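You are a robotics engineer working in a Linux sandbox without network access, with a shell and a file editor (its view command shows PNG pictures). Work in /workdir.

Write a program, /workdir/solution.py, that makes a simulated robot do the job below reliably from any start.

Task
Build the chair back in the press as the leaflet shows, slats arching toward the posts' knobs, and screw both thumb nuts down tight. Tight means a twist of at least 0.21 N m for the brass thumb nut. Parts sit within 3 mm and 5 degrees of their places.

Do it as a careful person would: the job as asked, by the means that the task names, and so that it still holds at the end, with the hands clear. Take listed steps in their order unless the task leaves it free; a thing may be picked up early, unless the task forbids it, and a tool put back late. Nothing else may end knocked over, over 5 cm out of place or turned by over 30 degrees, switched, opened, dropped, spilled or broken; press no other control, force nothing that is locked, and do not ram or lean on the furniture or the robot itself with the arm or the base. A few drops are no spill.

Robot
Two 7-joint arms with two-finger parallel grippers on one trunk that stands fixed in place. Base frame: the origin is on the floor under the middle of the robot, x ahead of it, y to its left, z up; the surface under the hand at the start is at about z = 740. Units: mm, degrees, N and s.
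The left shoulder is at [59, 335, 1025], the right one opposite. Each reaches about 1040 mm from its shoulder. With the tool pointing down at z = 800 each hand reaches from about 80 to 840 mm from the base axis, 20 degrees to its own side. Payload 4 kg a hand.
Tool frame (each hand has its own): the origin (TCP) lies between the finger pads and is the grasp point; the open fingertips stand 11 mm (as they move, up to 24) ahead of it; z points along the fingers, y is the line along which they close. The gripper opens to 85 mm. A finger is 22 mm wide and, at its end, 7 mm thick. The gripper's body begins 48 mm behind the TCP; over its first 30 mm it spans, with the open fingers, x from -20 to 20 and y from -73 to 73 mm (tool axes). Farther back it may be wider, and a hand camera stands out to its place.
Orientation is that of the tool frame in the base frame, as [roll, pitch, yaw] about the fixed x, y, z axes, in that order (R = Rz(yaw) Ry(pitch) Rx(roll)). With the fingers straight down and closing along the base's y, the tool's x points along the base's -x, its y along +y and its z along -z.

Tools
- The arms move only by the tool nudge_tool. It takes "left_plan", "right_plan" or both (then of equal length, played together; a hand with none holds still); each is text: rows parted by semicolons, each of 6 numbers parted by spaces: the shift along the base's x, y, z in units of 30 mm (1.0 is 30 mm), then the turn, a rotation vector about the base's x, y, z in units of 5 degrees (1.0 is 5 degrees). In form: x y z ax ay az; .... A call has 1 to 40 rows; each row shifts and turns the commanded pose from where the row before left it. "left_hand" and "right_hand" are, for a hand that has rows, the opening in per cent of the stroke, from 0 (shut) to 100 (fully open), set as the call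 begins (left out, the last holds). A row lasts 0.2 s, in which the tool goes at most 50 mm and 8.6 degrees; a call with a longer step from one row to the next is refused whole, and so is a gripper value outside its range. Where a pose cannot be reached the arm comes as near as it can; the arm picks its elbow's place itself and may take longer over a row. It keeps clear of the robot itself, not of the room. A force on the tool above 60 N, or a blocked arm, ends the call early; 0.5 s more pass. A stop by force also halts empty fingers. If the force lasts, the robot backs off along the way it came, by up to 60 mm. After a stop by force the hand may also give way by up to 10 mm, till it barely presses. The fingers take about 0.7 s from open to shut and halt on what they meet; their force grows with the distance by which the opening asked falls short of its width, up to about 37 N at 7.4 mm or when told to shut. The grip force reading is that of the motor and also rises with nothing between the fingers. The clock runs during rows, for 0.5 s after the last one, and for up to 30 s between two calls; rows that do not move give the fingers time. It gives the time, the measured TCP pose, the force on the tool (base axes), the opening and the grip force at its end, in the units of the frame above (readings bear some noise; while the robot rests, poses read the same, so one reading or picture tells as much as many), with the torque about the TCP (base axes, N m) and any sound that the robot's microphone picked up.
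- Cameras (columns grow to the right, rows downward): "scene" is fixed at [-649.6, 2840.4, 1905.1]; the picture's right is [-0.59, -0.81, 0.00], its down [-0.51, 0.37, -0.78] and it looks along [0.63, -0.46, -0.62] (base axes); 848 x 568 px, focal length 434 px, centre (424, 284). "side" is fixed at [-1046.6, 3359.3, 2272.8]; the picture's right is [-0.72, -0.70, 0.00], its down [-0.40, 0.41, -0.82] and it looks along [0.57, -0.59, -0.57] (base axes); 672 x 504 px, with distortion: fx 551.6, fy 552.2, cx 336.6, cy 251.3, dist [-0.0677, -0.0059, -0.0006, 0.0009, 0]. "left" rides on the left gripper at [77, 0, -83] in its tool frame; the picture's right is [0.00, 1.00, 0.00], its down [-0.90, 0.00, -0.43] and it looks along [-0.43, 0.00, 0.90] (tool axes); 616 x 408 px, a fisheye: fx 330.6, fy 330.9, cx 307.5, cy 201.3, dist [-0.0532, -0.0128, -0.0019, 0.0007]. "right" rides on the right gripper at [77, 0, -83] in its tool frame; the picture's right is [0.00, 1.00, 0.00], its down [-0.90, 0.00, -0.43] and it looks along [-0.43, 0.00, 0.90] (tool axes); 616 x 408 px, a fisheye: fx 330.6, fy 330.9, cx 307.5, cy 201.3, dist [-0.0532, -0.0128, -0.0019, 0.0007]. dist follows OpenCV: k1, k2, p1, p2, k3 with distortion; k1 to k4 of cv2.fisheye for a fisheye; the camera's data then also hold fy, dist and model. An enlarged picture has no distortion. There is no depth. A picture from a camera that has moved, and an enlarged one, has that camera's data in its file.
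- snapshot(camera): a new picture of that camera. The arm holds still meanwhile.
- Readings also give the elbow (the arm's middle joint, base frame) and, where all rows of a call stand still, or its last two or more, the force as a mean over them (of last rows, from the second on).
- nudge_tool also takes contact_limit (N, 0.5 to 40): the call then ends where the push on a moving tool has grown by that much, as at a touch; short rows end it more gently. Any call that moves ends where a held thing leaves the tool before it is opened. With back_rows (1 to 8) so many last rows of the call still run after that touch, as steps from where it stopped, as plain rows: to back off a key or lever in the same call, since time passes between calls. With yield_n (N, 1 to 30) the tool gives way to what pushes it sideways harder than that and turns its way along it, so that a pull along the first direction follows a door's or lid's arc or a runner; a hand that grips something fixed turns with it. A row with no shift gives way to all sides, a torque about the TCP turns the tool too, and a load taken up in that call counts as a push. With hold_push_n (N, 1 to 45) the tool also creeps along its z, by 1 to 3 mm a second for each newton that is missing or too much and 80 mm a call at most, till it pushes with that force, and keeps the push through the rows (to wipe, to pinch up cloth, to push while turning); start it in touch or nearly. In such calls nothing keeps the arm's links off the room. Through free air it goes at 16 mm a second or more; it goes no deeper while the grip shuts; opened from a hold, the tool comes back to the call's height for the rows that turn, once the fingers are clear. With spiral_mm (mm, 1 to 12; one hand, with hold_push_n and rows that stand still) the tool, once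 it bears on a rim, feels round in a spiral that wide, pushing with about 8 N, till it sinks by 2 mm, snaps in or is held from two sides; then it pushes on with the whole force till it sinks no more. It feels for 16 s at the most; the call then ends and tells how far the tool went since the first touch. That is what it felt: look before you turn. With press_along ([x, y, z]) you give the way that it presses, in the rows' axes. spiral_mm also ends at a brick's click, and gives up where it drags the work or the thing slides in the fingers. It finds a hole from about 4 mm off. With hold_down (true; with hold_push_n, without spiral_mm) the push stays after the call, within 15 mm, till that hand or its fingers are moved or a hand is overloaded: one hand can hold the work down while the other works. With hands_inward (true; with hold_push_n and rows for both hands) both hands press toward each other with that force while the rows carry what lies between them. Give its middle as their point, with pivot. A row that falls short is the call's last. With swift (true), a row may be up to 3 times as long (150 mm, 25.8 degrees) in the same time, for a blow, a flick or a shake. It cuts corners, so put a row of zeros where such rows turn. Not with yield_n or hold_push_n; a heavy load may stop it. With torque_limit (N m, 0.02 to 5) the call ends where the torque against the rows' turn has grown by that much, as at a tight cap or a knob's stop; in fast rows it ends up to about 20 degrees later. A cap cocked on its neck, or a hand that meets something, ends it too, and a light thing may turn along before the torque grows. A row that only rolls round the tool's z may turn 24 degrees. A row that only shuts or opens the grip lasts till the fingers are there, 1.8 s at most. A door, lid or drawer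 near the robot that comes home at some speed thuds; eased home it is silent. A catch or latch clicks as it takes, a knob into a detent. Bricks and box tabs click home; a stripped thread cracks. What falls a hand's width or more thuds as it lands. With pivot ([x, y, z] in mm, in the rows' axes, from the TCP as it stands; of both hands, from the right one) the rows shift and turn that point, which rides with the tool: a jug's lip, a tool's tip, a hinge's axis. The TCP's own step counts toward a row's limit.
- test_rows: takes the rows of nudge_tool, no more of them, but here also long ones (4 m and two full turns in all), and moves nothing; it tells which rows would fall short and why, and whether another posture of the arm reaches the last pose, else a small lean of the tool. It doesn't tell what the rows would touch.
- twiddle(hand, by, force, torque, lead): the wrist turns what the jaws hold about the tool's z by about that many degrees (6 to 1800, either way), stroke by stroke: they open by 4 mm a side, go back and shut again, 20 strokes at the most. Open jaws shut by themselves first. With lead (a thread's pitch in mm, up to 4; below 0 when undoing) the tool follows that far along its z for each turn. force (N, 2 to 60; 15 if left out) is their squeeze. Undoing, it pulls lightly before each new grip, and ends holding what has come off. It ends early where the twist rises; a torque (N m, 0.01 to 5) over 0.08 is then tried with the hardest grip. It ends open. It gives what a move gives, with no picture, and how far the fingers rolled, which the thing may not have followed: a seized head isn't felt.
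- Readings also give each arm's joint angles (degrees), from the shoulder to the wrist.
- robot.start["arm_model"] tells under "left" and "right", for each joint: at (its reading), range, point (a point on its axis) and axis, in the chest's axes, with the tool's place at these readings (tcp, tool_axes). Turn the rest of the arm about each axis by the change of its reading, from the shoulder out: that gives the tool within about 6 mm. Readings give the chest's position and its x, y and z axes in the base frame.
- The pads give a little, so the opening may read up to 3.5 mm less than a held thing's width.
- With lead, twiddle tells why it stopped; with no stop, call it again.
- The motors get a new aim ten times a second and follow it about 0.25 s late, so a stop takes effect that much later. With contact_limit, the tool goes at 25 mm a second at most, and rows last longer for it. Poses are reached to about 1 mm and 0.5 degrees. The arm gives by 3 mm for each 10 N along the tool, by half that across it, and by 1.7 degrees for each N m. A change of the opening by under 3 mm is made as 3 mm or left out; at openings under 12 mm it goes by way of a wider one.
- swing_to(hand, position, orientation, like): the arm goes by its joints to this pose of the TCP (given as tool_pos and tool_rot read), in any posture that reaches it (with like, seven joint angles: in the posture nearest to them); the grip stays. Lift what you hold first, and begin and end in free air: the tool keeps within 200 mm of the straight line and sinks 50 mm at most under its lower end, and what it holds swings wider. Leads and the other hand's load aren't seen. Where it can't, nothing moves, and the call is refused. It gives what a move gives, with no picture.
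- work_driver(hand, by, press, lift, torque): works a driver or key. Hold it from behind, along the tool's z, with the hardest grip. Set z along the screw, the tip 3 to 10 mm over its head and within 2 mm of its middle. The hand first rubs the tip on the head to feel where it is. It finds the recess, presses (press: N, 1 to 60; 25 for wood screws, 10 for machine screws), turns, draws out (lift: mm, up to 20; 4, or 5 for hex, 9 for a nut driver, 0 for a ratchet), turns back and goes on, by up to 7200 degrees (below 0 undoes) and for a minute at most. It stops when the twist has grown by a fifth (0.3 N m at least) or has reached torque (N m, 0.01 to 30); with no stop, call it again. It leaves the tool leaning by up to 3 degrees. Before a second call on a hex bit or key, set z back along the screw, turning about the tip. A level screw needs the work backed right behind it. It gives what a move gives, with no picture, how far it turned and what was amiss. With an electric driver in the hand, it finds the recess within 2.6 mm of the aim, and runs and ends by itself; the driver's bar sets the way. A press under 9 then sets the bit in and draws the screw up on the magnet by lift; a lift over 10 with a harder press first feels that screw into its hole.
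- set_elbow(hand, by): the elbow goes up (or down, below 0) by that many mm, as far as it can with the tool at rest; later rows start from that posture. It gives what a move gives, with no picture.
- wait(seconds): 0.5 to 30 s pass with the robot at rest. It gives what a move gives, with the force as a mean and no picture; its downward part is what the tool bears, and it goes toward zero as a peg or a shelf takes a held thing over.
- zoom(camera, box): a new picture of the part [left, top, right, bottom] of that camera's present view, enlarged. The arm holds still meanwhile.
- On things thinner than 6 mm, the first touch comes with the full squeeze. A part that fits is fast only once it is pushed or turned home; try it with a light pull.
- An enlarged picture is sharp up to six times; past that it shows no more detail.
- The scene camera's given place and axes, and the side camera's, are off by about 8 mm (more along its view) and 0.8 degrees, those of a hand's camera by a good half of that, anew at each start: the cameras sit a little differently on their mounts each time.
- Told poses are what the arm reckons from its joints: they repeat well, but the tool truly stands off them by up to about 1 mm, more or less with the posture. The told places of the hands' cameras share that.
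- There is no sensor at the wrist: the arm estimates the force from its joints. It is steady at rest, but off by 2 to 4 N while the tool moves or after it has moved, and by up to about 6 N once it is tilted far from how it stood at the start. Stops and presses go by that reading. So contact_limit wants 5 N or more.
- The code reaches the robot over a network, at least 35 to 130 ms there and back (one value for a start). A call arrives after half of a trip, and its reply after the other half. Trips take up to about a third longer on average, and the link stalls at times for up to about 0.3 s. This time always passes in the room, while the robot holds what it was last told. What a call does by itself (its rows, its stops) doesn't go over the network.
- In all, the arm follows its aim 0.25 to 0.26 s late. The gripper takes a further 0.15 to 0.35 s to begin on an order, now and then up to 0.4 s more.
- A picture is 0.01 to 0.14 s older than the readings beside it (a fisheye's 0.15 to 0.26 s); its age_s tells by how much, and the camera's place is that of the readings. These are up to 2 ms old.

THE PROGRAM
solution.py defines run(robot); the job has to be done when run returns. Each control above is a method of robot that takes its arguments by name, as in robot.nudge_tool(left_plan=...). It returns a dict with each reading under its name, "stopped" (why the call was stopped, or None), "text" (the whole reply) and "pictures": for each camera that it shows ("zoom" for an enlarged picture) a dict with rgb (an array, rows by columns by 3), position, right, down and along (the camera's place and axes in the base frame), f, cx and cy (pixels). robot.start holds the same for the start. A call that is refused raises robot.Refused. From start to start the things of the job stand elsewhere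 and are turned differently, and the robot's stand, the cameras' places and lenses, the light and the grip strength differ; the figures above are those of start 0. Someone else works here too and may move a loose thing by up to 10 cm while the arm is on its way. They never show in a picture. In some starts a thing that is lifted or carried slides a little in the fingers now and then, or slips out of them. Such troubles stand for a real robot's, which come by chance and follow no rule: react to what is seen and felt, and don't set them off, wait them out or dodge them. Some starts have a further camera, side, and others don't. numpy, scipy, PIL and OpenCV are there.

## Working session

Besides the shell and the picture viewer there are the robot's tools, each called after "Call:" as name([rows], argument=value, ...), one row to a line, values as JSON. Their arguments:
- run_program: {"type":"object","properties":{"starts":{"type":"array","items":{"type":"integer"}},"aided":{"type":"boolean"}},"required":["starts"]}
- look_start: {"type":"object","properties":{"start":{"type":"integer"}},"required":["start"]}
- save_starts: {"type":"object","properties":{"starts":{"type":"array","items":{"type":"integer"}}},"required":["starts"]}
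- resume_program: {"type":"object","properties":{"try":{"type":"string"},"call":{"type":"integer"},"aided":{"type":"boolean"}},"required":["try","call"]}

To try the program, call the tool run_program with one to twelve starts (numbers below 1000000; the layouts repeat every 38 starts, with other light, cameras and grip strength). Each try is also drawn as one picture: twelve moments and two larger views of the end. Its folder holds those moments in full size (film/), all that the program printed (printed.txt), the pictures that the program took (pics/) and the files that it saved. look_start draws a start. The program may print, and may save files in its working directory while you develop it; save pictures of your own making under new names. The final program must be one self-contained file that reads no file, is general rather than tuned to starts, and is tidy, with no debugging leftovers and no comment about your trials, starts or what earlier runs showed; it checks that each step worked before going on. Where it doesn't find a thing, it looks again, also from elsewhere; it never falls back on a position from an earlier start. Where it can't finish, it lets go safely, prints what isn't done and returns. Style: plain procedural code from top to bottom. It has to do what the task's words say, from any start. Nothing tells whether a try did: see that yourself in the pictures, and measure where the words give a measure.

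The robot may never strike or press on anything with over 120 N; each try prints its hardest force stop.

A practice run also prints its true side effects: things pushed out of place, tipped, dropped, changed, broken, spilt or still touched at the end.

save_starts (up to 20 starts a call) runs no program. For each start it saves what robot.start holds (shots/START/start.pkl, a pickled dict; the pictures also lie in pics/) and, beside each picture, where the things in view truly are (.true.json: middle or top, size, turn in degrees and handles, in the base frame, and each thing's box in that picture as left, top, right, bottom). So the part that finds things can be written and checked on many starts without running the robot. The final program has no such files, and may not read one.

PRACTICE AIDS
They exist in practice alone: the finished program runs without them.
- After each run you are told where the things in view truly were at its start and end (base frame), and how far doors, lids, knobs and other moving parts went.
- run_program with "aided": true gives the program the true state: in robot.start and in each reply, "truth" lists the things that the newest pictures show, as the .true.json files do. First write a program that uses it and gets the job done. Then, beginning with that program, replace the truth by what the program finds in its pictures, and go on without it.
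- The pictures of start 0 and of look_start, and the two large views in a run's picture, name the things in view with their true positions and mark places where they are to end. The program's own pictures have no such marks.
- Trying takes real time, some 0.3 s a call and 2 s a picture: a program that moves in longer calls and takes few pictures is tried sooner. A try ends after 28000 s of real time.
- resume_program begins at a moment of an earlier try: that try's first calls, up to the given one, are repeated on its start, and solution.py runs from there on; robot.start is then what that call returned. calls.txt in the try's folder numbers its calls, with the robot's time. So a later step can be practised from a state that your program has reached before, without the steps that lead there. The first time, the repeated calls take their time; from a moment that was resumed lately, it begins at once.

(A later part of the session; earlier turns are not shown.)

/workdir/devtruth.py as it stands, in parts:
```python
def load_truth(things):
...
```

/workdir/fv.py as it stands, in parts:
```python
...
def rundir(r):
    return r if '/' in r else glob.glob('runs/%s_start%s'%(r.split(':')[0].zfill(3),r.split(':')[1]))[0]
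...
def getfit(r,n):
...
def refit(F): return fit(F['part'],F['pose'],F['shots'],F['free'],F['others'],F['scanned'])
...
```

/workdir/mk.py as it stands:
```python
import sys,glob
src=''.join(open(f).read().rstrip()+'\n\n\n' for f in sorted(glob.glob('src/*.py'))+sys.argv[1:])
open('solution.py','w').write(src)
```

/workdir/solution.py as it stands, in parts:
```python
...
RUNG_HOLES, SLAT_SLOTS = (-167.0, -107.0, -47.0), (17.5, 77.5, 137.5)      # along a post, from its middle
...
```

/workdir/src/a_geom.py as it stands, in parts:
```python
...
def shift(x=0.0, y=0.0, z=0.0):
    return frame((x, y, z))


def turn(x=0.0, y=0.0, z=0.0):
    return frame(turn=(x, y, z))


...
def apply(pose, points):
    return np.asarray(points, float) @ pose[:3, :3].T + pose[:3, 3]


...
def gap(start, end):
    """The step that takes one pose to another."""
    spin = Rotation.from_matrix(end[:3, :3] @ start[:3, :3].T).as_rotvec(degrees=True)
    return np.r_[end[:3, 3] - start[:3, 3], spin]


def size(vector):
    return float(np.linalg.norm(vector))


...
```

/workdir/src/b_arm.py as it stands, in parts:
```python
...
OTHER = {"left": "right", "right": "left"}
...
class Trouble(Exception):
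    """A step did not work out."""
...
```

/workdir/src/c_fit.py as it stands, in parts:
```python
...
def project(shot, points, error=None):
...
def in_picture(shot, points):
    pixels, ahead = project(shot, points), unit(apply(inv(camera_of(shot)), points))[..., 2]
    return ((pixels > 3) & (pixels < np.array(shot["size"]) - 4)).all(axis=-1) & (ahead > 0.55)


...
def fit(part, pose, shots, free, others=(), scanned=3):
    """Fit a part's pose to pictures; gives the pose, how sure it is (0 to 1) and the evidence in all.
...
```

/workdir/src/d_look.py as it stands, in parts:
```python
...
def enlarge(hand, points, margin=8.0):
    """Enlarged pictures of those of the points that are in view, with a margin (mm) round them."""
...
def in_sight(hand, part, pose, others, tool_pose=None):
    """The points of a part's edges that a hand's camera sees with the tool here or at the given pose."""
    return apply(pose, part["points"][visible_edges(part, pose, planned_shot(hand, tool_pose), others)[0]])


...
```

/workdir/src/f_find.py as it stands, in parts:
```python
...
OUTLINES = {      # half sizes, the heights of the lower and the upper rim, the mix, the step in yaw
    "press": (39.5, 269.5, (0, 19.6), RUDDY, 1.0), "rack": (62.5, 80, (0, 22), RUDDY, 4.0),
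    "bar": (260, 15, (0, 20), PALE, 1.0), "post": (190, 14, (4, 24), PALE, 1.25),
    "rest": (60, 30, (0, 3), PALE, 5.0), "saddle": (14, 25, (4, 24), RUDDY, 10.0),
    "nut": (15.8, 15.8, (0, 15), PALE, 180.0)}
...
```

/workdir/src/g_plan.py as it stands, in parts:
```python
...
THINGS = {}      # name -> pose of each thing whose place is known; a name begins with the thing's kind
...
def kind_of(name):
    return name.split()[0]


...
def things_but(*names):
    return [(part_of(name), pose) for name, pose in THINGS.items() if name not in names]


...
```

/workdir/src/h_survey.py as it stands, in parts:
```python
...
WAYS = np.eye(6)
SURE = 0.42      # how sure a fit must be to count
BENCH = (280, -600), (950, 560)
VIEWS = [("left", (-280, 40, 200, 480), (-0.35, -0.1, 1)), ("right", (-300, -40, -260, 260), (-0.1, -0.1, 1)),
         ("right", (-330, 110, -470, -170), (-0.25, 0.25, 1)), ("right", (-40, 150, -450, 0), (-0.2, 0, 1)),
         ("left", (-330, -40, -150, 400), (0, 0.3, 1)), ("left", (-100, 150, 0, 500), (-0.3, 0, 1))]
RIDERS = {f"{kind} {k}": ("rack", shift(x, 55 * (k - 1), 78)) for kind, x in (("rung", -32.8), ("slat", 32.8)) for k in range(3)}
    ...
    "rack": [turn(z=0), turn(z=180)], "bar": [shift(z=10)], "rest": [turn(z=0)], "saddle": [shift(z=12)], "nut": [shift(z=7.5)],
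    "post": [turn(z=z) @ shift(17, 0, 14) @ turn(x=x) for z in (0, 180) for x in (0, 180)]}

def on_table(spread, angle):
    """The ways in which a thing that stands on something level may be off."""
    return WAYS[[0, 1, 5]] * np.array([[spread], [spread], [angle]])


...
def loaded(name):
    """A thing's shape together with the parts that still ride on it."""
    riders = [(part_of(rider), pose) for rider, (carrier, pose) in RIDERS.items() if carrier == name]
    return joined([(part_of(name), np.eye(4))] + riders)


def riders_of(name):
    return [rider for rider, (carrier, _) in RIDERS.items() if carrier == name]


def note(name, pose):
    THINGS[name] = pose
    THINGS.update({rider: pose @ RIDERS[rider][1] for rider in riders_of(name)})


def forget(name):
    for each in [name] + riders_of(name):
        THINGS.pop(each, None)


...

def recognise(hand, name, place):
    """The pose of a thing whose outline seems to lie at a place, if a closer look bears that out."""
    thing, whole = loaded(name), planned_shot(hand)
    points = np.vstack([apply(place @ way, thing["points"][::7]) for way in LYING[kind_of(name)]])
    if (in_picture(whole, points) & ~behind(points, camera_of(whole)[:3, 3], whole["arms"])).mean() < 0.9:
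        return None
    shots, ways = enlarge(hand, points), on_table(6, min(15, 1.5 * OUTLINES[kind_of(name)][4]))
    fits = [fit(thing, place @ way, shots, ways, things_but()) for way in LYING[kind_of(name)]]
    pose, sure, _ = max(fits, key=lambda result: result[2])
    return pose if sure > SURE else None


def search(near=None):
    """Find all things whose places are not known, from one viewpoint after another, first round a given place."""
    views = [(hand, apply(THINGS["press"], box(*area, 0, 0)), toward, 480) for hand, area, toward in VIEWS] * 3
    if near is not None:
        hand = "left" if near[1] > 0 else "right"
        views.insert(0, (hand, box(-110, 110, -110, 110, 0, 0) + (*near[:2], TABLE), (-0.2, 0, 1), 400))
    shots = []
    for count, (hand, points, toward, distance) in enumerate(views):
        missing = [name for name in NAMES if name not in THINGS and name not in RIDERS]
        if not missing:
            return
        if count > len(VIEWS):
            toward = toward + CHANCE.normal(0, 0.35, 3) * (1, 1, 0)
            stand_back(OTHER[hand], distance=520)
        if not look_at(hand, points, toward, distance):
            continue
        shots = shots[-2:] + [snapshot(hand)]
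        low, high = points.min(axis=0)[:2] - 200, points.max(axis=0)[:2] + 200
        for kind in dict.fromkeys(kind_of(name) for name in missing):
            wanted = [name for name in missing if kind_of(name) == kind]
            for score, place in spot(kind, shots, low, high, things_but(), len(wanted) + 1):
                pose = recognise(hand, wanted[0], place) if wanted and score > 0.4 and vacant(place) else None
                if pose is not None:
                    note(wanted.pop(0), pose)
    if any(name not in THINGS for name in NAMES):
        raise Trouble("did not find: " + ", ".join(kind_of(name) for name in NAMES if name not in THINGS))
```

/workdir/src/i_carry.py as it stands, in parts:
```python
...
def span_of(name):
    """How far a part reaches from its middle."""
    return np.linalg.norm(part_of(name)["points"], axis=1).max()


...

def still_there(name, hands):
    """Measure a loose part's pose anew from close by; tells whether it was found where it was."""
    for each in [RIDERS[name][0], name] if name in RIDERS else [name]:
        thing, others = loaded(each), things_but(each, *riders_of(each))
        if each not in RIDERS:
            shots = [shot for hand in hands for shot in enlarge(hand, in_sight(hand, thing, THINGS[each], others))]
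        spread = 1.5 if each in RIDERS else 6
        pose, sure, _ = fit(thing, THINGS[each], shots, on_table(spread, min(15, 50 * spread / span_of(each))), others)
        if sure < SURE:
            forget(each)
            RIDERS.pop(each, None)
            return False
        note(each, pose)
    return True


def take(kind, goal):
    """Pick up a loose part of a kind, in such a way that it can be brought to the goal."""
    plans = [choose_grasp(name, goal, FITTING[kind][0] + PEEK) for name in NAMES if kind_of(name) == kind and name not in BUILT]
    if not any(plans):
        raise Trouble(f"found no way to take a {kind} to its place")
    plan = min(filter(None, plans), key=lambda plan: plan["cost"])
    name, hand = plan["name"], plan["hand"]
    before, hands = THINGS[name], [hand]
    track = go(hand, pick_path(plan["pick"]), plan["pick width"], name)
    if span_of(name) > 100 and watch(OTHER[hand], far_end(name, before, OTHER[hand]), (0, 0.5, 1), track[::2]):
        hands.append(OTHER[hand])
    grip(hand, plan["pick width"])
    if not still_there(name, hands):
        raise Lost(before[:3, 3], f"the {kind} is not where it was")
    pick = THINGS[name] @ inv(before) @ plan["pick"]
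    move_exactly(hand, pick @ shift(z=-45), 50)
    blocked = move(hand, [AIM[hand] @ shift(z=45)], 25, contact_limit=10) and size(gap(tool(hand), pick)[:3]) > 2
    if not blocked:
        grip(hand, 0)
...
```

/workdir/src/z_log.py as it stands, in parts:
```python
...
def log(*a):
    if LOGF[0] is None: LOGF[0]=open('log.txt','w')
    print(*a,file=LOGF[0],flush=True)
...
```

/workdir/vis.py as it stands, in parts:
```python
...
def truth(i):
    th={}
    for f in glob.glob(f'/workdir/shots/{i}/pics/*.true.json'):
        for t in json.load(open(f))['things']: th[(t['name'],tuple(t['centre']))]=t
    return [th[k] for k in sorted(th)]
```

```bash
cd /workdir && python3 - <<'EOF'
p='src/h_survey.py'; s=open(p).read()
s=s.replace('''    "post": [turn(z=z) @ shift(17, 0, 14) @ turn(x=x) for z in (0, 180) for x in (0, 180)]}''','''    "post": [turn(z=z) @ shift(17, 0, 14) @ turn(x=180) for z in (0, 180)]}''')
s=s.replace('''    pose, sure, _ = max(fits, key=lambda result: result[2])
    return pose if sure > SURE else None
''','''    if kind_of(name) == "post":
        fits = [(pose @ turn(x=180), sure, evidence + 100) if dark_holes(pose @ turn(x=180), shots) > 3 else (pose, sure, evidence)
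                for pose, sure, evidence in fits]
    pose, sure, _ = max(fits, key=lambda result: result[2])
    return pose if sure > SURE else None
''')
s=s.replace('''def recognise(''','''def dark_holes(pose, shots):
    """How many of a post's six holes show darker than the wood on either side of them."""
    points = apply(pose, [[(x + step, 0, 13.5) for step in (0, -22, 22)] for x in RUNG_HOLES + SLAT_SLOTS])
    dark = np.zeros(len(points), bool)
    for shot in shots:
        seen = in_picture(shot, points).all(axis=1)
        columns, rows = project(shot, points[seen]).round().astype(int).transpose(2, 0, 1)
        tone = shot["tone"][rows, columns].mean(axis=2)
        dark[seen] |= tone[:, 0] < tone[:, 1:].min(axis=1) - 0.3
    return dark.sum()


def recognise(''')
s=s.replace('''            wanted = [name for name in missing if kind_of(name) == kind]
''','''            wanted = [name for name in missing if kind_of(name) == kind]
            if kind not in OUTLINES:
                raise Trouble("DEV no outline")
            if kind in ("rest", "saddle", "nut") and count < len(VIEWS) and not {"bar", "post 0", "post 1"} <= set(THINGS):
                break
''')
s=s.replace('SURE = 0.42 ','SURE = 0.45 ')
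open(p,'w').write(s)

p='src/i_carry.py'; s=open(p).read()
a=s.index('def still_there'); b=s.index('def take(')
s=s[:a]+'''def still_there(name, hands):
    """Measure a loose part's pose anew from close by; tells whether it was found where it was.

    Of two hands, the first one sees an end of the part and the second is about to take it."""
    for hand in hands:
        for each in [RIDERS[name][0], name] if name in RIDERS else [name]:
            thing, others = loaded(each), things_but(each, *riders_of(each))
            if each not in RIDERS:
                shots = enlarge(hand, in_sight(hand, thing, THINGS[each], others))
            spread = 1.5 if each in RIDERS else 6
            pose, sure, _ = fit(thing, THINGS[each], shots, on_table(spread, min(15, 50 * spread / span_of(each))), others)
            if sure < SURE - 0.07:
                forget(each)
                RIDERS.pop(each, None)
                return False
            note(each, pose)
    return True


'''+s[b:]
s=s.replace('        hands.append(OTHER[hand])','        hands.insert(0, OTHER[hand])')
open(p,'w').write(s)
EOF
cat > tmp1.py <<'EOF'
from fv import *
import vis,re
def lines(r):
    for l in open(rundir(r)+'/log.txt'):
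        w=l.split()
        if w and w[0].startswith('fit'): yield int(w[0][3:]),w[1],w[2],l
for r in ('27:0','27:1','27:5','27:8'):
    T=load_truth(vis.truth(int(r.split(':')[1])%38)); row=[];c=0
    for n,fn,kind,l in lines(r):
        if fn!='recognise' or kind!='post': continue
        c+=1
        if c>32: break
        if c%2: continue
        F=getfit(r,n); F['part']=loaded('post 0'); p,sure,ev=refit(F)
        best=min((size(gap(t,p@turn(x=180))[:3])+size(gap(t,p@turn(x=180))[3:])) for k,t in T.items() if k.startswith(kind))
        row.append('%s%.2f/%d dark %d'%('*' if best<6 else ' ',sure,ev,dark_holes(p@turn(x=180),F['shots'])))
        if len(row)==2: print(r,n-3,'  '.join(row)); row=[]
EOF
python3 tmp1.py; python3 mk.py
```

```text
27:0 12  0.18/-3 dark 0   0.37/4 dark 0
27:0 16  0.34/0 dark 0   0.36/2 dark 1
27:0 30  0.58/113 dark 0   0.45/82 dark 0
27:0 34  0.16/-2 dark 0   0.24/5 dark 0
27:0 38  0.11/72 dark 3   0.19/71 dark 0
27:0 49  0.16/51 dark 0   0.28/55 dark 0
27:0 59  0.18/7 dark 3   0.07/-3 dark 0
27:0 68  0.53/87 dark 0   0.39/77 dark 0
27:1 14  0.17/-37 dark 1   0.17/-36 dark 1
27:1 27 *0.56/145 dark 6   0.31/103 dark 6
27:1 31  0.48/109 dark 0   0.70/144 dark 0
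27:1 35  0.16/75 dark 0   0.15/76 dark 0
27:1 56 *0.37/94 dark 6   0.37/85 dark 5
27:1 60  0.27/57 dark 2   0.13/46 dark 0
27:1 78 *0.51/129 dark 6   0.32/94 dark 3
27:1 82  0.25/69 dark 0   0.23/62 dark 0
27:5 13  0.17/-12 dark 0   0.11/-23 dark 0
27:5 25  0.58/104 dark 0   0.43/70 dark 0
27:5 29  0.36/77 dark 4  *0.56/111 dark 6
27:5 44  0.50/102 dark 4  *0.66/125 dark 6
27:8 21  0.64/135 dark 0   0.41/95 dark 0
27:8 25 *0.66/129 dark 6   0.51/91 dark 3
27:8 50 *0.60/143 dark 6   0.45/108 dark 3
27:8 54  0.10/67 dark 0   0.14/86 dark 0
27:8 58 *0.64/115 dark 6   0.46/77 dark 3
27:8 62  0.15/49 dark 0   0.27/69 dark 0
27:8 66 *0.43/108 dark 6   0.43/86 dark 3
```

Call:
run_program(starts=[0,1,5,8], aided=true)

```text
start 0: the program ran to its end; ended at 537 s after 422 calls; force stops 0; side effects: none; picture: runs/028_start0/film.png
truly, at the start (base frame, mm): ash chair post middle [361.0, -34.0, 754.0], turned -92.0 degrees; ash chair post middle [419.0, 93.0, 754.0], turned -89.0 degrees; short oak rung middle [450.0, 454.0, 818.0], turned -90.0 degrees; short oak rung middle [505.0, 454.0, 818.0], turned -90.0 degrees; short oak rung middle [560.0, 454.0, 818.0], turned -90.0 degrees; arched cherry slat middle [451.0, 382.0, 818.0], turned -90.0 degrees; arched cherry slat middle [506.0, 382.0, 818.0], turned -90.0 degrees; arched cherry slat middle [561.0, 382.0, 818.0], turned -90.0 degrees; walnut saddle block middle [436.0, -351.0, 752.0], turned -29.0 degrees; walnut saddle block middle [341.0, -377.0, 752.0], turned -174.0 degrees; press bar middle [521.0, 27.0, 750.0], turned -88.0 degrees; steel washer middle [621.0, -319.0, 756.0], turned -107.0 degrees; steel washer middle [601.0, -386.0, 756.0], turned -107.0 degrees; brass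 thumb nut middle [357.0, -292.0, 747.0], turned -87.0 degrees; brass thumb nut middle [414.0, -417.0, 747.0], turned -67.0 degrees
truly, at the end (base frame, mm): ash chair post middle [603.0, 3.0, 782.0], turned -90.0 degrees; ash chair post middle [603.0, 3.0, 920.0], turned -90.0 degrees; short oak rung middle [603.0, 110.0, 851.0], turned -135.0 degrees; short oak rung middle [603.0, 50.0, 851.0], turned -165.0 degrees; short oak rung middle [603.0, 170.0, 851.0], turned -165.0 degrees; arched cherry slat middle [603.0, -141.0, 851.0], turned -90.0 degrees; arched cherry slat middle [603.0, -81.0, 851.0], turned -90.0 degrees; arched cherry slat middle [603.0, -21.0, 851.0], turned -90.0 degrees; walnut saddle block middle [602.0, 143.0, 934.0], turned 90.0 degrees; walnut saddle block middle [603.0, -106.0, 934.0], turned 90.0 degrees; press bar middle [603.0, 10.0, 956.0], turned -90.0 degrees; steel washer middle [621.0, -319.0, 756.0], turned -107.0 degrees; steel washer middle [601.0, -386.0, 756.0], turned -107.0 degrees; brass thumb nut middle [357.0, -292.0, 747.0], turned -87.0 degrees; brass thumb nut middle [414.0, -417.0, 747.0], turned -67.0 degrees; walnut hand knob middle [358.0, 580.0, 748.0], turned -90.0 degrees
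Not done: the washers, and what comes after that (found no free way for the washer).

start 1: the program ran to its end; ended at 43 s after 46 calls; force stops 0; side effects: none; picture: runs/028_start1/film.png
truly, at the start (base frame, mm): ash chair post middle [561.0, -47.0, 754.0], turned -90.0 degrees; ash chair post middle [624.0, -101.0, 754.0], turned -91.0 degrees; short oak rung middle [617.0, 385.0, 818.0], turned -105.0 degrees; short oak rung middle [670.0, 371.0, 818.0], turned -105.0 degrees; short oak rung middle [723.0, 356.0, 818.0], turned -105.0 degrees; arched cherry slat middle [598.0, 316.0, 818.0], turned -105.0 degrees; arched cherry slat middle [651.0, 301.0, 818.0], turned -105.0 degrees; arched cherry slat middle [705.0, 287.0, 818.0], turned -105.0 degrees; walnut saddle block middle [542.0, -288.0, 752.0], turned -94.0 degrees; walnut saddle block middle [527.0, -366.0, 752.0], turned -126.0 degrees; press bar middle [691.0, -89.0, 750.0], turned -91.0 degrees; steel washer middle [785.0, -344.0, 756.0], turned -103.0 degrees; steel washer middle [769.0, -412.0, 756.0], turned -103.0 degrees; brass thumb nut middle [633.0, -411.0, 747.0], turned -8.0 degrees; brass thumb nut middle [503.0, -145.0, 747.0], turned -143.0 degrees
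truly, at the end (base frame, mm): ash chair post middle [561.0, -47.0, 754.0], turned -90.0 degrees; ash chair post middle [624.0, -101.0, 754.0], turned -91.0 degrees; short oak rung middle [617.0, 385.0, 818.0], turned -105.0 degrees; short oak rung middle [670.0, 371.0, 818.0], turned -105.0 degrees; short oak rung middle [723.0, 356.0, 818.0], turned -105.0 degrees; arched cherry slat middle [598.0, 316.0, 818.0], turned -105.0 degrees; arched cherry slat middle [651.0, 301.0, 818.0], turned -105.0 degrees; arched cherry slat middle [705.0, 287.0, 818.0], turned -105.0 degrees; walnut saddle block middle [542.0, -288.0, 752.0], turned -94.0 degrees; walnut saddle block middle [527.0, -366.0, 752.0], turned -126.0 degrees; press bar middle [691.0, -89.0, 750.0], turned -91.0 degrees; steel washer middle [785.0, -344.0, 756.0], turned -103.0 degrees; steel washer middle [769.0, -412.0, 756.0], turned -103.0 degrees; brass thumb nut middle [633.0, -411.0, 747.0], turned -8.0 degrees; brass thumb nut middle [503.0, -145.0, 747.0], turned -143.0 degrees; walnut hand knob middle [558.0, 530.0, 748.0], turned -90.0 degrees
Not done: the lower post, and what comes after that (found no way to take a post to its place).

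start 5: the program ran to its end; ended at 666 s after 512 calls; force stops 0; side effects: none; picture: runs/028_start5/film.png
truly, at the start (base frame, mm): ash chair post middle [468.0, -48.0, 754.0], turned -91.0 degrees; ash chair post middle [528.0, -47.0, 754.0], turned -90.0 degrees; short oak rung middle [628.0, 336.0, 818.0], turned -88.0 degrees; short oak rung middle [683.0, 338.0, 818.0], turned -88.0 degrees; short oak rung middle [738.0, 339.0, 818.0], turned -88.0 degrees; arched cherry slat middle [630.0, 264.0, 818.0], turned -88.0 degrees; arched cherry slat middle [685.0, 266.0, 818.0], turned -88.0 degrees; arched cherry slat middle [740.0, 267.0, 818.0], turned -88.0 degrees; walnut saddle block middle [542.0, -360.0, 752.0], turned 77.0 degrees; walnut saddle block middle [466.0, -348.0, 752.0], turned 120.0 degrees; press bar middle [573.0, -42.0, 750.0], turned -90.0 degrees; steel washer middle [665.0, -384.0, 756.0], turned -73.0 degrees; steel washer middle [685.0, -451.0, 756.0], turned -73.0 degrees; brass thumb nut middle [640.0, -6.0, 747.0], turned -25.0 degrees; brass thumb nut middle [777.0, -457.0, 747.0], turned -102.0 degrees; walnut hand knob middle [458.0, 530.0, 748.0], turned -90.0 degrees
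truly, at the end (base frame, mm): ash chair post middle [703.0, -47.0, 782.0], turned -90.0 degrees; ash chair post middle [703.0, -47.0, 920.0], turned -90.0 degrees; short oak rung middle [703.0, 120.0, 851.0], turned -120.0 degrees; short oak rung middle [703.0, 0.0, 851.0], turned -120.0 degrees; short oak rung middle [703.0, 60.0, 851.0], turned -104.0 degrees; arched cherry slat middle [703.0, -191.0, 851.0], turned -90.0 degrees; arched cherry slat middle [703.0, -131.0, 851.0], turned -90.0 degrees; arched cherry slat middle [703.0, -71.0, 851.0], turned -90.0 degrees; walnut saddle block middle [703.0, -156.0, 934.0], turned 90.0 degrees; walnut saddle block middle [703.0, 88.0, 934.0], turned -90.0 degrees; press bar middle [703.0, -39.0, 956.0], turned -90.0 degrees; steel washer middle [703.0, 200.0, 967.0], turned -21.0 degrees; steel washer middle [685.0, -450.0, 756.0], turned -80.0 degrees; brass thumb nut middle [640.0, -6.0, 747.0], turned -25.0 degrees; brass thumb nut middle [777.0, -457.0, 747.0], turned -102.0 degrees; parts block middle [684.0, 305.0, 751.0], turned -88.0 degrees
Not done: the washers, and what comes after that (DEV no outline).

start 8: the program ran to its end; ended at 405 s after 339 calls; force stops 0; side effects: none; picture: runs/028_start8/film.png
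truly, at the start (base frame, mm): ash chair post middle [370.0, -21.0, 754.0], turned -88.0 degrees; ash chair post middle [440.0, -75.0, 754.0], turned -89.0 degrees; short oak rung middle [453.0, 297.0, 818.0], turned -60.0 degrees; short oak rung middle [501.0, 325.0, 818.0], turned -60.0 degrees; short oak rung middle [548.0, 352.0, 818.0], turned -60.0 degrees; arched cherry slat middle [489.0, 235.0, 818.0], turned -60.0 degrees; arched cherry slat middle [536.0, 262.0, 818.0], turned -60.0 degrees; arched cherry slat middle [584.0, 289.0, 818.0], turned -60.0 degrees; walnut saddle block middle [411.0, -406.0, 752.0], turned 55.0 degrees; walnut saddle block middle [757.0, -498.0, 752.0], turned -99.0 degrees; press bar middle [509.0, -116.0, 750.0], turned -86.0 degrees; steel washer middle [545.0, -419.0, 756.0], turned -88.0 degrees; steel washer middle [547.0, -489.0, 756.0], turned -88.0 degrees; brass thumb nut middle [337.0, -326.0, 747.0], turned -27.0 degrees; brass thumb nut middle [382.0, -484.0, 747.0], turned -21.0 degrees; parts block middle [517.0, 296.0, 751.0], turned -60.0 degrees
truly, at the end (base frame, mm): ash chair post middle [603.0, -97.0, 782.0], turned -90.0 degrees; ash chair post middle [604.0, -97.0, 920.0], turned -90.0 degrees; short oak rung middle [603.0, -50.0, 851.0], turned -89.0 degrees; short oak rung middle [603.0, 10.0, 851.0], turned -90.0 degrees; short oak rung middle [603.0, 70.0, 851.0], turned -165.0 degrees; arched cherry slat middle [604.0, -241.0, 851.0], turned -90.0 degrees; arched cherry slat middle [604.0, -181.0, 851.0], turned -90.0 degrees; arched cherry slat middle [603.0, -121.0, 851.0], turned -90.0 degrees; walnut saddle block middle [603.0, 39.0, 934.0], turned -89.0 degrees; walnut saddle block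 middle [757.0, -498.0, 752.0], turned -99.0 degrees; press bar middle [509.0, -116.0, 750.0], turned -86.0 degrees; steel washer middle [545.0, -419.0, 756.0], turned -88.0 degrees; steel washer middle [547.0, -489.0, 756.0], turned -88.0 degrees; brass thumb nut middle [337.0, -326.0, 747.0], turned -27.0 degrees; brass thumb nut middle [382.0, -484.0, 747.0], turned -21.0 degrees; walnut hand knob middle [358.0, 480.0, 748.0], turned -90.0 degrees
Not done: the saddles, and what comes after that (found no way to take a saddle to its place).
```

```bash
cd /workdir && cat > lg.sh <<'EOF'
#!/bin/bash
# lg.sh run start from-pattern [calls]
f=runs/$(printf %03d $1)_start$2/log.txt
if [ -n "$4" ]; then sed -n "/$3/,\$p" $f; else sed -n "/$3/,\$p" $f | grep -vE '^   #|^ route . ?|^ search|^ go |^ take|^ put |^ sits .* True' | sed 's/ \[[0-9.]*s\]$//'; fi | cut -c1-${W:-200}
EOF
chmod +x lg.sh; ./lg.sh 28 0 '=== post' | grep -v 'choose_grasp \(rung\|slat\)' | grep -v 'look_at .* True cost 0'
```

```text
=== post at call 41 clock 28 real 39 goal (603.4 2.4 782.0 y-90.0 t0.0)
 choose_grasp post 0 none
 choose_grasp post 1 right cost 1.3 w28/44/44 pick (361.8 -24.0 766.9 y88.2 t10.0) place (603.4 13.0 794.9 y90.0 t10.0)
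  fit25 still_there post 1 l sure 0.80 ev 151 moved [-0.4  0.2  0.   0.   0.  -0. ] -> (361.1 -34.4 754.0 y-91.8 t0.0) true post d[ 0.1 -0.4  0. ] y-92.0 t0
  fit26 still_there post 1 rr sure 0.77 ev 144 moved [-0.4 -0.4  0.  -0.   0.   0. ] -> (360.7 -34.9 754.0 y-91.8 t0.0) true post d[-0.3 -0.9  0. ] y-92.0 t0
  fit27 bearings post 1 rr sure 0.64 ev 64 moved [-0.3 -0.3  0.4  0.   0.  -0.1] -> (603.0 2.1 768.4 y-0.1 t0.0) 
  fit28 bearings post 1 l sure 0.70 ev 177 moved [ 0.  -0.7 -0.7  0.   0.   0.1] -> (595.4 205.2 767.3 y0.1 t0.0) 
  fit29 measure_hold post 1 rrl sure 0.77 ev 164 moved [0.1 0.4 0.1 0.5 0.  0. ] -> (626.3 25.9 840.2 y-89.8 t0.4) true post d[ 0.3 -0.1  0.2] y-90.0 t0
  fit30 measure_hold post 1 rrl sure 0.76 ev 182 moved [-0.1  0.1 -0.1  0.2  0.1  0. ] -> (602.9 2.6 782.5 y-90.1 t0.2) true post d[-0.1 -0.4  0.5] y-90.0 t0
  fit31 put post 1 rrl sure 0.79 ev 243 moved [ 0.1 -0.  -0.2  0.1  0.3  0. ] -> (603.1 2.1 782.3 y-90.0 t0.4) true post d[ 0.1 -0.9  0.3] y-90.0 t0
=== rung at call 74 clock 65 real 75 goal (603.4 169.4 851.0 y-90.0 t0.0)
  fit32 still_there rack l sure 0.73 ev 430 moved [ 0.4 -1.6  0.   0.   0.   0. ] -> (506.4 419.3 740.0 y-89.7 t0.0) true rack d[  1.4  -1.7 -11. ] y-90.0 t0
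  fit33 still_there rung 2 l sure 0.77 ev 72 moved [ 0.2  0.   0.   0.   0.  -0. ] -> (561.4 452.5 818.0 y-89.7 t0.0) true rung d[ 1.4 -1.5  0. ] y-90.0 t0
  fit34 bearings rung 2 l sure 0.66 ev 30 moved [-0.1 -0.7  0.1  0.   0.   0. ] -> (603.3 168.7 782.1 y0.0 t0.0) 
  fit35 bearings rung 2 r sure 0.58 ev 11 moved [-0.7 -0.5 -0.3  0.   0.   0. ] -> (603.2 165.0 781.7 y0.0 t0.0) 
  fit36 measure_hold rung 2 lr sure 0.66 ev 123 moved [ 0.9 -0.1  0.5  0.4 -0.5  0. ] -> (604.6 169.2 899.0 y-119.8 t0.7) true rung d[-0.4 -2.8  1. ] y-165.0 t0
  fit37 measure_hold rung 2 lr sure 0.72 ev 137 moved [-0.9 -1.1  0.8 -0.3  0.3  0. ] -> (603.1 167.7 852.5 y-119.8 t0.3) true rung d[-0.9 -3.3  1.5] y-165.0 t1
  fit38 put rung 2 lr sure 0.79 ev 134 moved [-1.7 -2.8  1.4 -0.8  0.3  0.3] -> (601.6 165.9 852.5 y-119.7 t0.9) true rung d[-1.4 -4.1  1.5] y-165.0 t0
=== rung at call 107 clock 115 real 114 goal (603.4 109.4 851.0 y-90.0 t0.0)
  fit39 still_there rack l sure 0.79 ev 372 moved [-0.1  0.3  0.   0.   0.  -0.1] -> (506.3 419.6 740.0 y-89.8 t0.0) true rack d[  1.3  -1.4 -11. ] y-90.0 t0
  fit40 still_there rung 0 l sure 0.66 ev 68 moved [ 0.2 -0.   0.   0.   0.  -0. ] -> (451.4 452.2 818.0 y-89.8 t0.0) true rung d[ 1.4 -1.8  0. ] y-90.0 t0
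  fit41 bearings rung 0 l sure 0.79 ev 31 moved [ 0.1 -0.7  0.1  0.   0.   0.1] -> (603.5 108.7 782.1 y0.1 t0.0) 
  fit42 bearings rung 0 r sure 0.62 ev 27 moved [-0.1 -0.1  0.1  0.   0.  -0.1] -> (603.8 105.4 782.1 y-0.1 t0.0) 
  fit43 measure_hold rung 0 lr sure 0.84 ev 131 moved [ 0.3  0.4 -0.6 -0.1 -0.2  0. ] -> (626.4 132.8 897.2 y-59.9 t0.2) true rung d[ 0.4 -1.2 -0.8] y-135.0 t0
  fit44 measure_hold rung 0 lr sure 0.76 ev 114 moved [-0.2  0.6  0.1  0.6  0.4  0. ] -> (603.8 108.4 850.7 y-59.9 t0.4) true rung d[ 0.8 -1.6 -0.3] y-135.0 t0
  fit45 put rung 0 lr sure 0.88 ev 153 moved [-0.  -0.2  0.1 -0.2  0.1 -0. ] -> (603.5 108.6 851.2 y-60.0 t0.2) true rung d[ 0.5 -1.4  0.2] y-135.0 t0
=== rung at call 134 clock 147 real 138 goal (603.4 49.4 851.0 y-90.0 t0.0)
  fit46 still_there rack l sure 0.81 ev 343 moved [ 0.2 -0.   0.   0.   0.   0.1] -> (506.5 419.6 740.0 y-89.7 t0.0) true rack d[  1.5  -1.4 -11. ] y-90.0 t0
  fit47 still_there rung 1 l sure 0.66 ev 80 moved [ 0.4  0.3  0.   0.   0.  -0. ] -> (506.7 452.7 818.0 y-89.7 t0.0) true rung d[ 1.7 -1.3  0. ] y-90.0 t0
  fit48 bearings rung 1 l sure 0.79 ev 33 moved [-0.2 -0.8  0.1  0.   0.   0. ] -> (603.2 48.5 782.1 y0.0 t0.0) 
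  fit49 bearings rung 1 r sure 0.69 ev 30 moved [-1.   0.5  0.2  0.   0.  -0. ] -> (602.9 46.0 782.2 y-0.0 t0.0) 
  fit50 measure_hold rung 1 lr sure 0.83 ev 129 moved [-0.   0.3  0.5 -0.1 -0.1 -0. ] -> (625.7 73.0 898.7 y-60.0 t0.1) true rung d[-0.3 -1.  -0.3] y-165.0 t0
  fit51 measure_hold rung 1 lr sure 0.77 ev 116 moved [-0.1  0.3  0.1  0.3  0.2 -0. ] -> (603.2 48.3 850.9 y-60.0 t0.2) true rung d[ 0.2 -1.7 -0.1] y-165.0 t0
  fit52 put rung 1 lr sure 0.89 ev 155 moved [ 0.1  0.3 -0.  -0.   0.1 -0.2] -> (603.3 48.8 851.1 y-60.2 t0.1) true rung d[ 0.3 -1.2  0.1] y-165.0 t0
=== slat at call 161 clock 179 real 163 goal (603.4 -15.9 851.0 y-90.0 t0.0)
  fit53 still_there rack l sure 0.80 ev 275 moved [-0.9  0.4  0.   0.   0.  -0. ] -> (505.5 419.9 740.0 y-89.8 t0.0) true rack d[  0.5  -1.1 -11. ] y-90.0 t0
  fit54 still_there slat 2 l sure 0.79 ev 63 moved [ 0.2 -0.2  0.   0.   0.  -0.1] -> (560.8 387.2 818.0 y-89.8 t0.0) true slat d[-0.2 -1.1  0. ] y-90.0 t0
  fit55 bearings slat 2 l sure 0.68 ev 24 moved [-0.3 -0.1  0.1  0.   0.  -0. ] -> (603.0 -16.0 782.1 y-0.0 t0.0) 
  fit56 bearings slat 2 r sure 0.65 ev 35 moved [-1.2  0.7  0.1  0.   0.  -0. ] -> (603.6 -26.8 782.1 y-0.0 t0.0) 
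  fit57 measure_hold slat 2 lr sure 0.76 ev 166 moved [ 0.2 -1.1 -0.9 -0.3  0.2 -0.1] -> (626.3 5.5 896.9 y-90.1 t0.3) true slat d[ 0.3 -0.8 -0.1] y-90.0 t0
  fit58 measure_hold slat 2 lr sure 0.65 ev 109 moved [ 0.5  0.1 -0.3  0.2  0.  -0.1] -> (603.3 -15.6 851.1 y-90.1 t0.2) true slat d[ 0.2 -0.9  0.1] y-90.0 t0
  fit59 put slat 2 lr sure 0.80 ev 156 moved [-0.1  0.5 -0.  -0.3  0.1  0. ] -> (602.9 -15.5 851.0 y-90.0 t0.3) true slat d[-0.1 -0.8  0.1] y-90.0 t0
=== slat at call 190 clock 214 real 190 goal (603.3 -75.9 851.0 y-90.0 t0.0)
  fit60 still_there rack l sure 0.83 ev 209 moved [ 0.  -0.2  0.   0.   0.  -0.1] -> (505.6 419.8 740.0 y-89.8 t0.0) true rack d[  0.6  -1.2 -11. ] y-90.0 t0
  fit61 still_there slat 1 l sure 0.82 ev 62 moved [ 0.1 -0.2  0.   0.   0.  -0.1] -> (505.7 386.8 818.0 y-90.0 t0.0) true slat d[ 0.8 -1.5  0. ] y-90.0 t0
  fit62 bearings slat 1 l sure 0.68 ev 24 moved [-0.4  0.3  0.1  0.   0.  -0. ] -> (602.9 -75.6 782.1 y-0.0 t0.0) 
  fit63 bearings slat 1 r sure 0.63 ev 23 moved [-1.   1.6  0.1  0.   0.   0. ] -> (603.8 -85.9 782.1 y0.0 t0.0) 
  fit64 measure_hold slat 1 lr sure 0.64 ev 151 moved [ 0.5  0.  -0.3  0.1  0.1  0.1] -> (626.5 -52.6 897.9 y-89.6 t0.2) true slat d[-0.5 -0.9 -0.2] y-90.0 t0
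  fit65 measure_hold slat 1 lr sure 0.67 ev 125 moved [-0.2  0.1  0.  -0.2  0.1 -0.1] -> (602.5 -75.4 850.7 y-90.3 t0.3) true slat d[-0.5 -0.7 -0.3] y-90.0 t0
  fit66 put slat 1 lr sure 0.80 ev 156 moved [-0.   0.2 -0.1 -0.4  0.1  0. ] -> (602.8 -75.4 850.9 y-90.0 t0.4) true slat d[-0.2 -0.7 -0. ] y-90.0 t0
=== slat at call 218 clock 249 real 219 goal (603.3 -135.9 851.0 y-90.0 t0.0)
  fit67 still_there rack l sure 0.76 ev 133 moved [-0.   0.1  0.   0.   0.  -0. ] -> (505.5 419.9 740.0 y-89.9 t0.0) true rack d[  0.5  -1.1 -11. ] y-90.0 t0
  fit68 still_there slat 0 l sure 0.67 ev 68 moved [-0.  -0.3  0.   0.   0.   0. ] -> (450.6 386.7 818.0 y-89.9 t0.0) true slat d[ 0.6 -1.6  0. ] y-90.0 t0
  fit69 bearings slat 0 l sure 0.44 ev 28 moved [-0.7  0.5  0.1  0.   0.   0. ] -> (602.6 -135.4 782.1 y0.0 t0.0) 
  fit70 bearings slat 0 r sure 0.65 ev 41 moved [-1.5  0.7  0.1  0.   0.  -0. ] -> (603.3 -146.8 782.1 y-0.0 t0.0) 
  fit71 measure_hold slat 0 lr sure 0.78 ev 147 moved [ 0.6  0.8  0.2 -0.3  0.1  0.1] -> (626.3 -112.7 898.1 y-90.1 t0.4) true slat d[ 0.3 -0.   0.1] y-90.0 t0
  fit72 measure_hold slat 0 lr sure 0.69 ev 121 moved [ 0.1  0.2 -0.4  0.5  0.  -0.1] -> (602.7 -135.3 850.5 y-90.2 t0.4) true slat d[-0.4 -0.6 -0.6] y-90.0 t0
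  fit73 put slat 0 lr sure 0.78 ev 156 moved [-0.1  0.4 -0.4  0.1  0.1 -0.1] -> (602.6 -135.0 850.6 y-90.1 t0.2) true slat d[-0.5 -0.3 -0.4] y-90.0 t0
=== post at call 245 clock 283 real 247 goal (603.4 2.4 920.0 y-90.0 t180.0)
 choose_grasp post 0 left cost 1.1 w28/44/44 pick (419.6 106.0 766.9 y-89.5 t10.0) place (603.4 15.8 932.9 y-90.0 t10.0)
  fit74 still_there post 0 r sure 0.67 ev 83 moved [-0.2 -0.   0.  -0.  -0.  -0. ] -> (419.6 92.6 754.0 y-89.5 t180.0) true post d[ 0.6 -0.4  0. ] y-89.0 t180
  fit75 still_there post 0 ll sure 0.50 ev 79 moved [-0.5 -0.   0.  -0.  -0.   0.1] -> (419.0 92.6 754.0 y-89.4 t180.0) true post d[ 0.  -0.4  0. ] y-89.0 t180
 look_at right True cost 1.2
  fit76 bearings post 0 ll sure 0.74 ev 192 moved [-0.3  0.  -0.4  0.   0.   0.1] -> (603.0 2.4 905.6 y0.1 t0.0) 
  fit77 bearings post 0 r sure 0.59 ev 213 moved [-1.1 -0.2  1.3  0.   0.   0. ] -> (603.0 -189.3 909.9 y0.0 t0.0) 
  fit78 measure_hold post 0 llr sure 0.60 ev 94 moved [ 0.6  0.1 -1.7 -0.1 -0.1 -0.2] -> (636.1 2.5 976.3 y-90.5 t179.9) true post d[ 0.1 -1.5 -0.7] y-90.0 t180
  fit79 measure_hold post 0 llr sure 0.73 ev 121 moved [-0.1  0.   0.7  0.1 -0.   0. ] -> (602.9 2.1 919.7 y-89.9 t179.8) true post d[-0.1 -0.9 -0.3] y-90.0 t180
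  fit80 put post 0 llr sure 0.72 ev 150 moved [ 0.5 -0.3  0.1 -0.   0.  -0. ] -> (603.5 2.1 919.7 y-90.0 t180.0) true post d[ 0.5 -0.9 -0.3] y-90.0 t180
=== saddle at call 280 clock 322 real 283 goal (603.4 139.4 934.0 y90.0 t0.0)
 choose_grasp saddle 0 left cost 3.2 w50/66/66 pick (433.3 -349.6 764.9 y-28.5 t30.0) place (603.4 142.8 946.9 y-90.0 t30.0)
 choose_grasp saddle 1 left cost 3.5 w28/44/44 pick (340.4 -370.5 777.7 y-85.7 t30.0) place (596.6 139.4 959.7 y-0.0 t30.0)
 look_at right True cost 1.2
  fit81 still_there saddle 0 l sure 0.82 ev 41 moved [-0.5 -0.3  0.   0.   0.  -0.2] -> (435.8 -351.6 752.0 y-28.7 t0.0) true saddle d[-0.2 -0.6  0. ] y-29.0 t0
  !! go raised Trouble('found no free way for the saddle')
  !! put raised Trouble('found no free way for the saddle')
 look_at right True cost 1.7
 put_back 
 look_at right True cost 1.7
 spot saddle 0.52(585 -247 -89) 0.51(617 -247 -89)
 look_at left False cost 65.0
 look_at right True cost 2.4
 spot saddle 0.53(583 -248 -89) 0.52(618 -248 -89)
 look_at right True cost 1.2
 spot saddle 0.55(583 -248 -89) 0.54(618 -248 -89)
 look_at right True cost 1.1
 spot saddle 0.58(433 -348 -29) 0.55(583 -248 -89)
 spot saddle 0.55(560 369 -89) 0.55(448 369 -89)
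 spot saddle 0.56(448 369 -89) 0.56(563 369 -89)
 spot saddle 0.57(560 369 -89) 0.57(448 369 -89)
 spot saddle 0.59(263 -415 -89) 0.56(563 369 -89)
  fit82 recognise saddle 0 r sure 0.26 ev -2 moved [ 2.2 -2.9  0.   0.   0.   0.1] -> (265.5 -418.5 752.0 y-89.9 t0.0) true saddle d[-75.5 -41.5   0. ] y-174.0 t0
 spot saddle 0.79(435 -353 -29) 0.57(340 -373 0)
  fit83 recognise saddle 0 r sure 0.63 ev 49 moved [-2.5  2.1  0.   0.   0.   1.2] -> (433.2 -351.1 752.0 y-28.8 t0.0) true saddle d[-2.8  0.9  0. ] y-29.0 t0
 choose_grasp saddle 0 right cost 3.3 w28/44/44 pick (436.4 -345.1 777.7 y-118.8 t30.0) place (596.6 139.4 959.7 y-0.0 t30.0)
 choose_grasp saddle 1 right cost 3.3 w50/66/66 pick (345.6 -376.9 764.6 y-175.7 t40.0) place (603.4 134.7 946.6 y90.0 t40.0)
  fit84 still_there saddle 0 r sure 0.83 ev 44 moved [2.2 0.3 0.  0.  0.  0.2] -> (435.4 -350.8 752.0 y-28.6 t0.0) true saddle d[-0.6  1.2  0. ] y-29.0 t0
  fit85 bearings saddle 0 r sure 0.68 ev 21 moved [-1.4  1.8  0.1  0.   0.   0.1] -> (602.0 141.1 922.1 y0.1 t0.0) 
  fit86 measure_hold saddle 0 r sure 0.70 ev 43 moved [-1.7  0.  -0.9 -0.   2.4 -0.1] -> (570.1 139.0 975.8 y-89.9 t2.5) true saddle d[-1.9 -0.  -1.2] y90.0 t1
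  fit87 measure_hold saddle 0 r sure 0.71 ev 44 moved [-0.   0.1 -0.3  0.   0.3  0. ] -> (601.6 141.1 932.9 y-90.0 t0.3) true saddle d[-1.4  0.1 -1.1] y90.0 t3
  fit88 put saddle 0 r sure 0.86 ev 53 moved [-0.1  0.7 -0.8 -0.6  0.2 -0.1] -> (601.9 141.9 933.3 y-90.0 t0.7) true saddle d[-1.1 -1.1 -0.7] y90.0 t0
=== saddle at call 358 clock 440 real 370 goal (603.3 -105.6 934.0 y90.0 t0.0)
 choose_grasp saddle 1 right cost 2.5 w50/66/66 pick (342.0 -377.2 765.1 y4.3 t10.0) place (603.3 -106.7 947.1 y-90.0 t10.0)
  fit89 still_there saddle 1 r sure 0.83 ev 66 moved [-0.3 -0.3  0.   0.   0.   2.2] -> (340.6 -377.6 752.0 y6.5 t0.0) true saddle d[-0.4 -0.6  0. ] y-174.0 t0
  fit90 bearings saddle 1 r sure 0.59 ev 37 moved [-1.2  0.4  0.1  0.   0.  -0.1] -> (602.1 -105.2 922.1 y-0.1 t0.0) 
  fit91 measure_hold saddle 1 r sure 0.74 ev 66 moved [-0.2 -1.  -0.8 -0.8  0.1 -0. ] -> (603.1 -106.6 976.0 y-90.1 t0.7) true saddle d[ 0.1  0.4 -1. ] y90.0 t0
  fit92 measure_hold saddle 1 r sure 0.72 ev 59 moved [-0.2  0.2  0.2  0.2  0.  -0. ] -> (602.4 -105.3 933.5 y-90.1 t0.3) true saddle d[-0.6  0.7 -0.5] y90.0 t1
  fit93 put saddle 1 r sure 0.80 ev 65 moved [ 0.4 -0.1 -0.7  0.5  0.3  0. ] -> (602.5 -105.3 933.5 y-90.1 t0.6) true saddle d[-0.5  0.7 -0.5] y90.0 t0
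=== bar at call 379 clock 472 real 391 goal (603.4 9.4 956.0 y90.0 t0.0)
 choose_grasp bar left cost 2.3 w30/46/46 pick (520.8 34.8 768.3 y-87.6 t30.0) place (603.4 17.1 974.3 y-90.0 t30.0)
  fit94 still_there bar r sure 0.67 ev 142 moved [-0.3  1.2  0.   0.   0.  -0. ] -> (520.9 28.2 750.0 y-87.7 t0.0) true bar d[-0.1  1.2  0. ] y-88.0 t0
  fit95 still_there bar ll sure 0.50 ev 73 moved [-0.3 -0.   0.   0.   0.   0. ] -> (520.6 28.2 750.0 y-87.7 t0.0) true bar d[-0.4  1.2  0. ] y-88.0 t0
  fit96 bearings bar ll sure 0.50 ev 32 moved [-1.1  0.   0.   0.   0.  -0.1] -> (602.3 9.4 946.0 y-0.1 t0.0) 
  fit97 bearings bar r sure 0.57 ev 77 moved [-0.9  1.5  0.3  0.   0.   0.1] -> (616.4 -249.2 946.3 y0.1 t0.0) 
  fit98 measure_hold bar llr sure 0.50 ev 71 moved [ 0.3 -2.  -0.3 -0.2  0.1  0.1] -> (626.6 30.1 1028.2 y-90.0 t0.2) true bar d[-0.4 -0.9 -0.8] y-90.0 t0
  fit99 measure_hold bar llr sure 0.51 ev 71 moved [ 0.3 -2.1 -0.4 -0.2  0.1  0.1] -> (626.6 30.0 1028.1 y-90.0 t0.2) true bar d[-0.4 -1.  -0.9] y-90.0 t0
  fit100 measure_hold bar llr sure 0.49 ev 70 moved [ 0.2  2.1 -0.8 -0.1 -0.2  0. ] -> (603.1 11.8 954.2 y-90.3 t0.3) true bar d[ 0.1  1.8 -1.8] y-90.0 t0
  fit101 measure_hold bar llr sure 0.49 ev 70 moved [ 0.2  2.1 -0.9 -0.1 -0.2  0. ] -> (603.1 11.9 954.2 y-90.3 t0.3) true bar d[ 0.1  1.9 -1.8] y-90.0 t0
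  fit102 put bar llr sure 0.81 ev 101 moved [ 0.9  0.8  0.   0.   0.1 -0.2] -> (603.2 10.2 956.1 y-90.2 t0.1) true bar d[0.2 0.2 0.1] y-90.0 t0
=== washer at call 417 clock 518 real 430 goal (603.4 249.4 967.5 y-0.0 t0.0)
 choose_grasp washer 0 right cost 4.6 w24/40/40 pick (593.3 -381.1 773.2 y-31.9 t40.0) place (596.5 242.4 994.7 y45.0 t40.0)
 choose_grasp washer 1 left cost 4.1 w24/40/40 pick (610.3 -315.8 771.7 y-16.9 t50.0) place (594.8 258.0 993.2 y-45.0 t50.0)
  !! go raised Trouble('found no free way for the washer')
  !! take raised Trouble('found no free way for the washer')
 choose_grasp washer 0 right cost 4.4 w24/40/40 pick (593.3 -381.1 773.2 y-31.9 t40.0) place (596.5 242.4 994.7 y45.0 t40.0)
 choose_grasp washer 1 left cost 4.1 w24/40/40 pick (610.3 -315.8 771.7 y-16.9 t50.0) place (594.8 258.0 993.2 y-45.0 t50.0)
  !! go raised Trouble('found no free way for the washer')
  !! take raised Trouble('found no free way for the washer')
 choose_grasp washer 0 right cost 4.4 w24/40/40 pick (593.3 -381.1 773.2 y-31.9 t40.0) place (596.5 242.4 994.7 y45.0 t40.0)
 choose_grasp washer 1 left cost 4.1 w24/40/40 pick (610.3 -315.8 771.7 y-16.9 t50.0) place (594.8 258.0 993.2 y-45.0 t50.0)
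  !! go raised Trouble('found no free way for the washer')
  !! take raised Trouble('found no free way for the washer')
 choose_grasp washer 0 right cost 4.4 w24/40/40 pick (593.3 -381.1 773.2 y-31.9 t40.0) place (596.5 242.4 994.7 y45.0 t40.0)
 choose_grasp washer 1 left cost 4.1 w24/40/40 pick (610.3 -315.8 771.7 y-16.9 t50.0) place (594.8 258.0 993.2 y-45.0 t50.0)
  !! go raised Trouble('found no free way for the washer')
  !! take raised Trouble('found no free way for the washer')
 choose_grasp washer 0 right cost 4.4 w24/40/40 pick (593.3 -381.1 773.2 y-31.9 t40.0) place (596.5 242.4 994.7 y45.0 t40.0)
 choose_grasp washer 1 left cost 4.1 w24/40/40 pick (610.3 -315.8 771.7 y-16.9 t50.0) place (594.8 258.0 993.2 y-45.0 t50.0)
  !! go raised Trouble('found no free way for the washer')
  !! take raised Trouble('found no free way for the washer')
=== end clock 537 real 448
```

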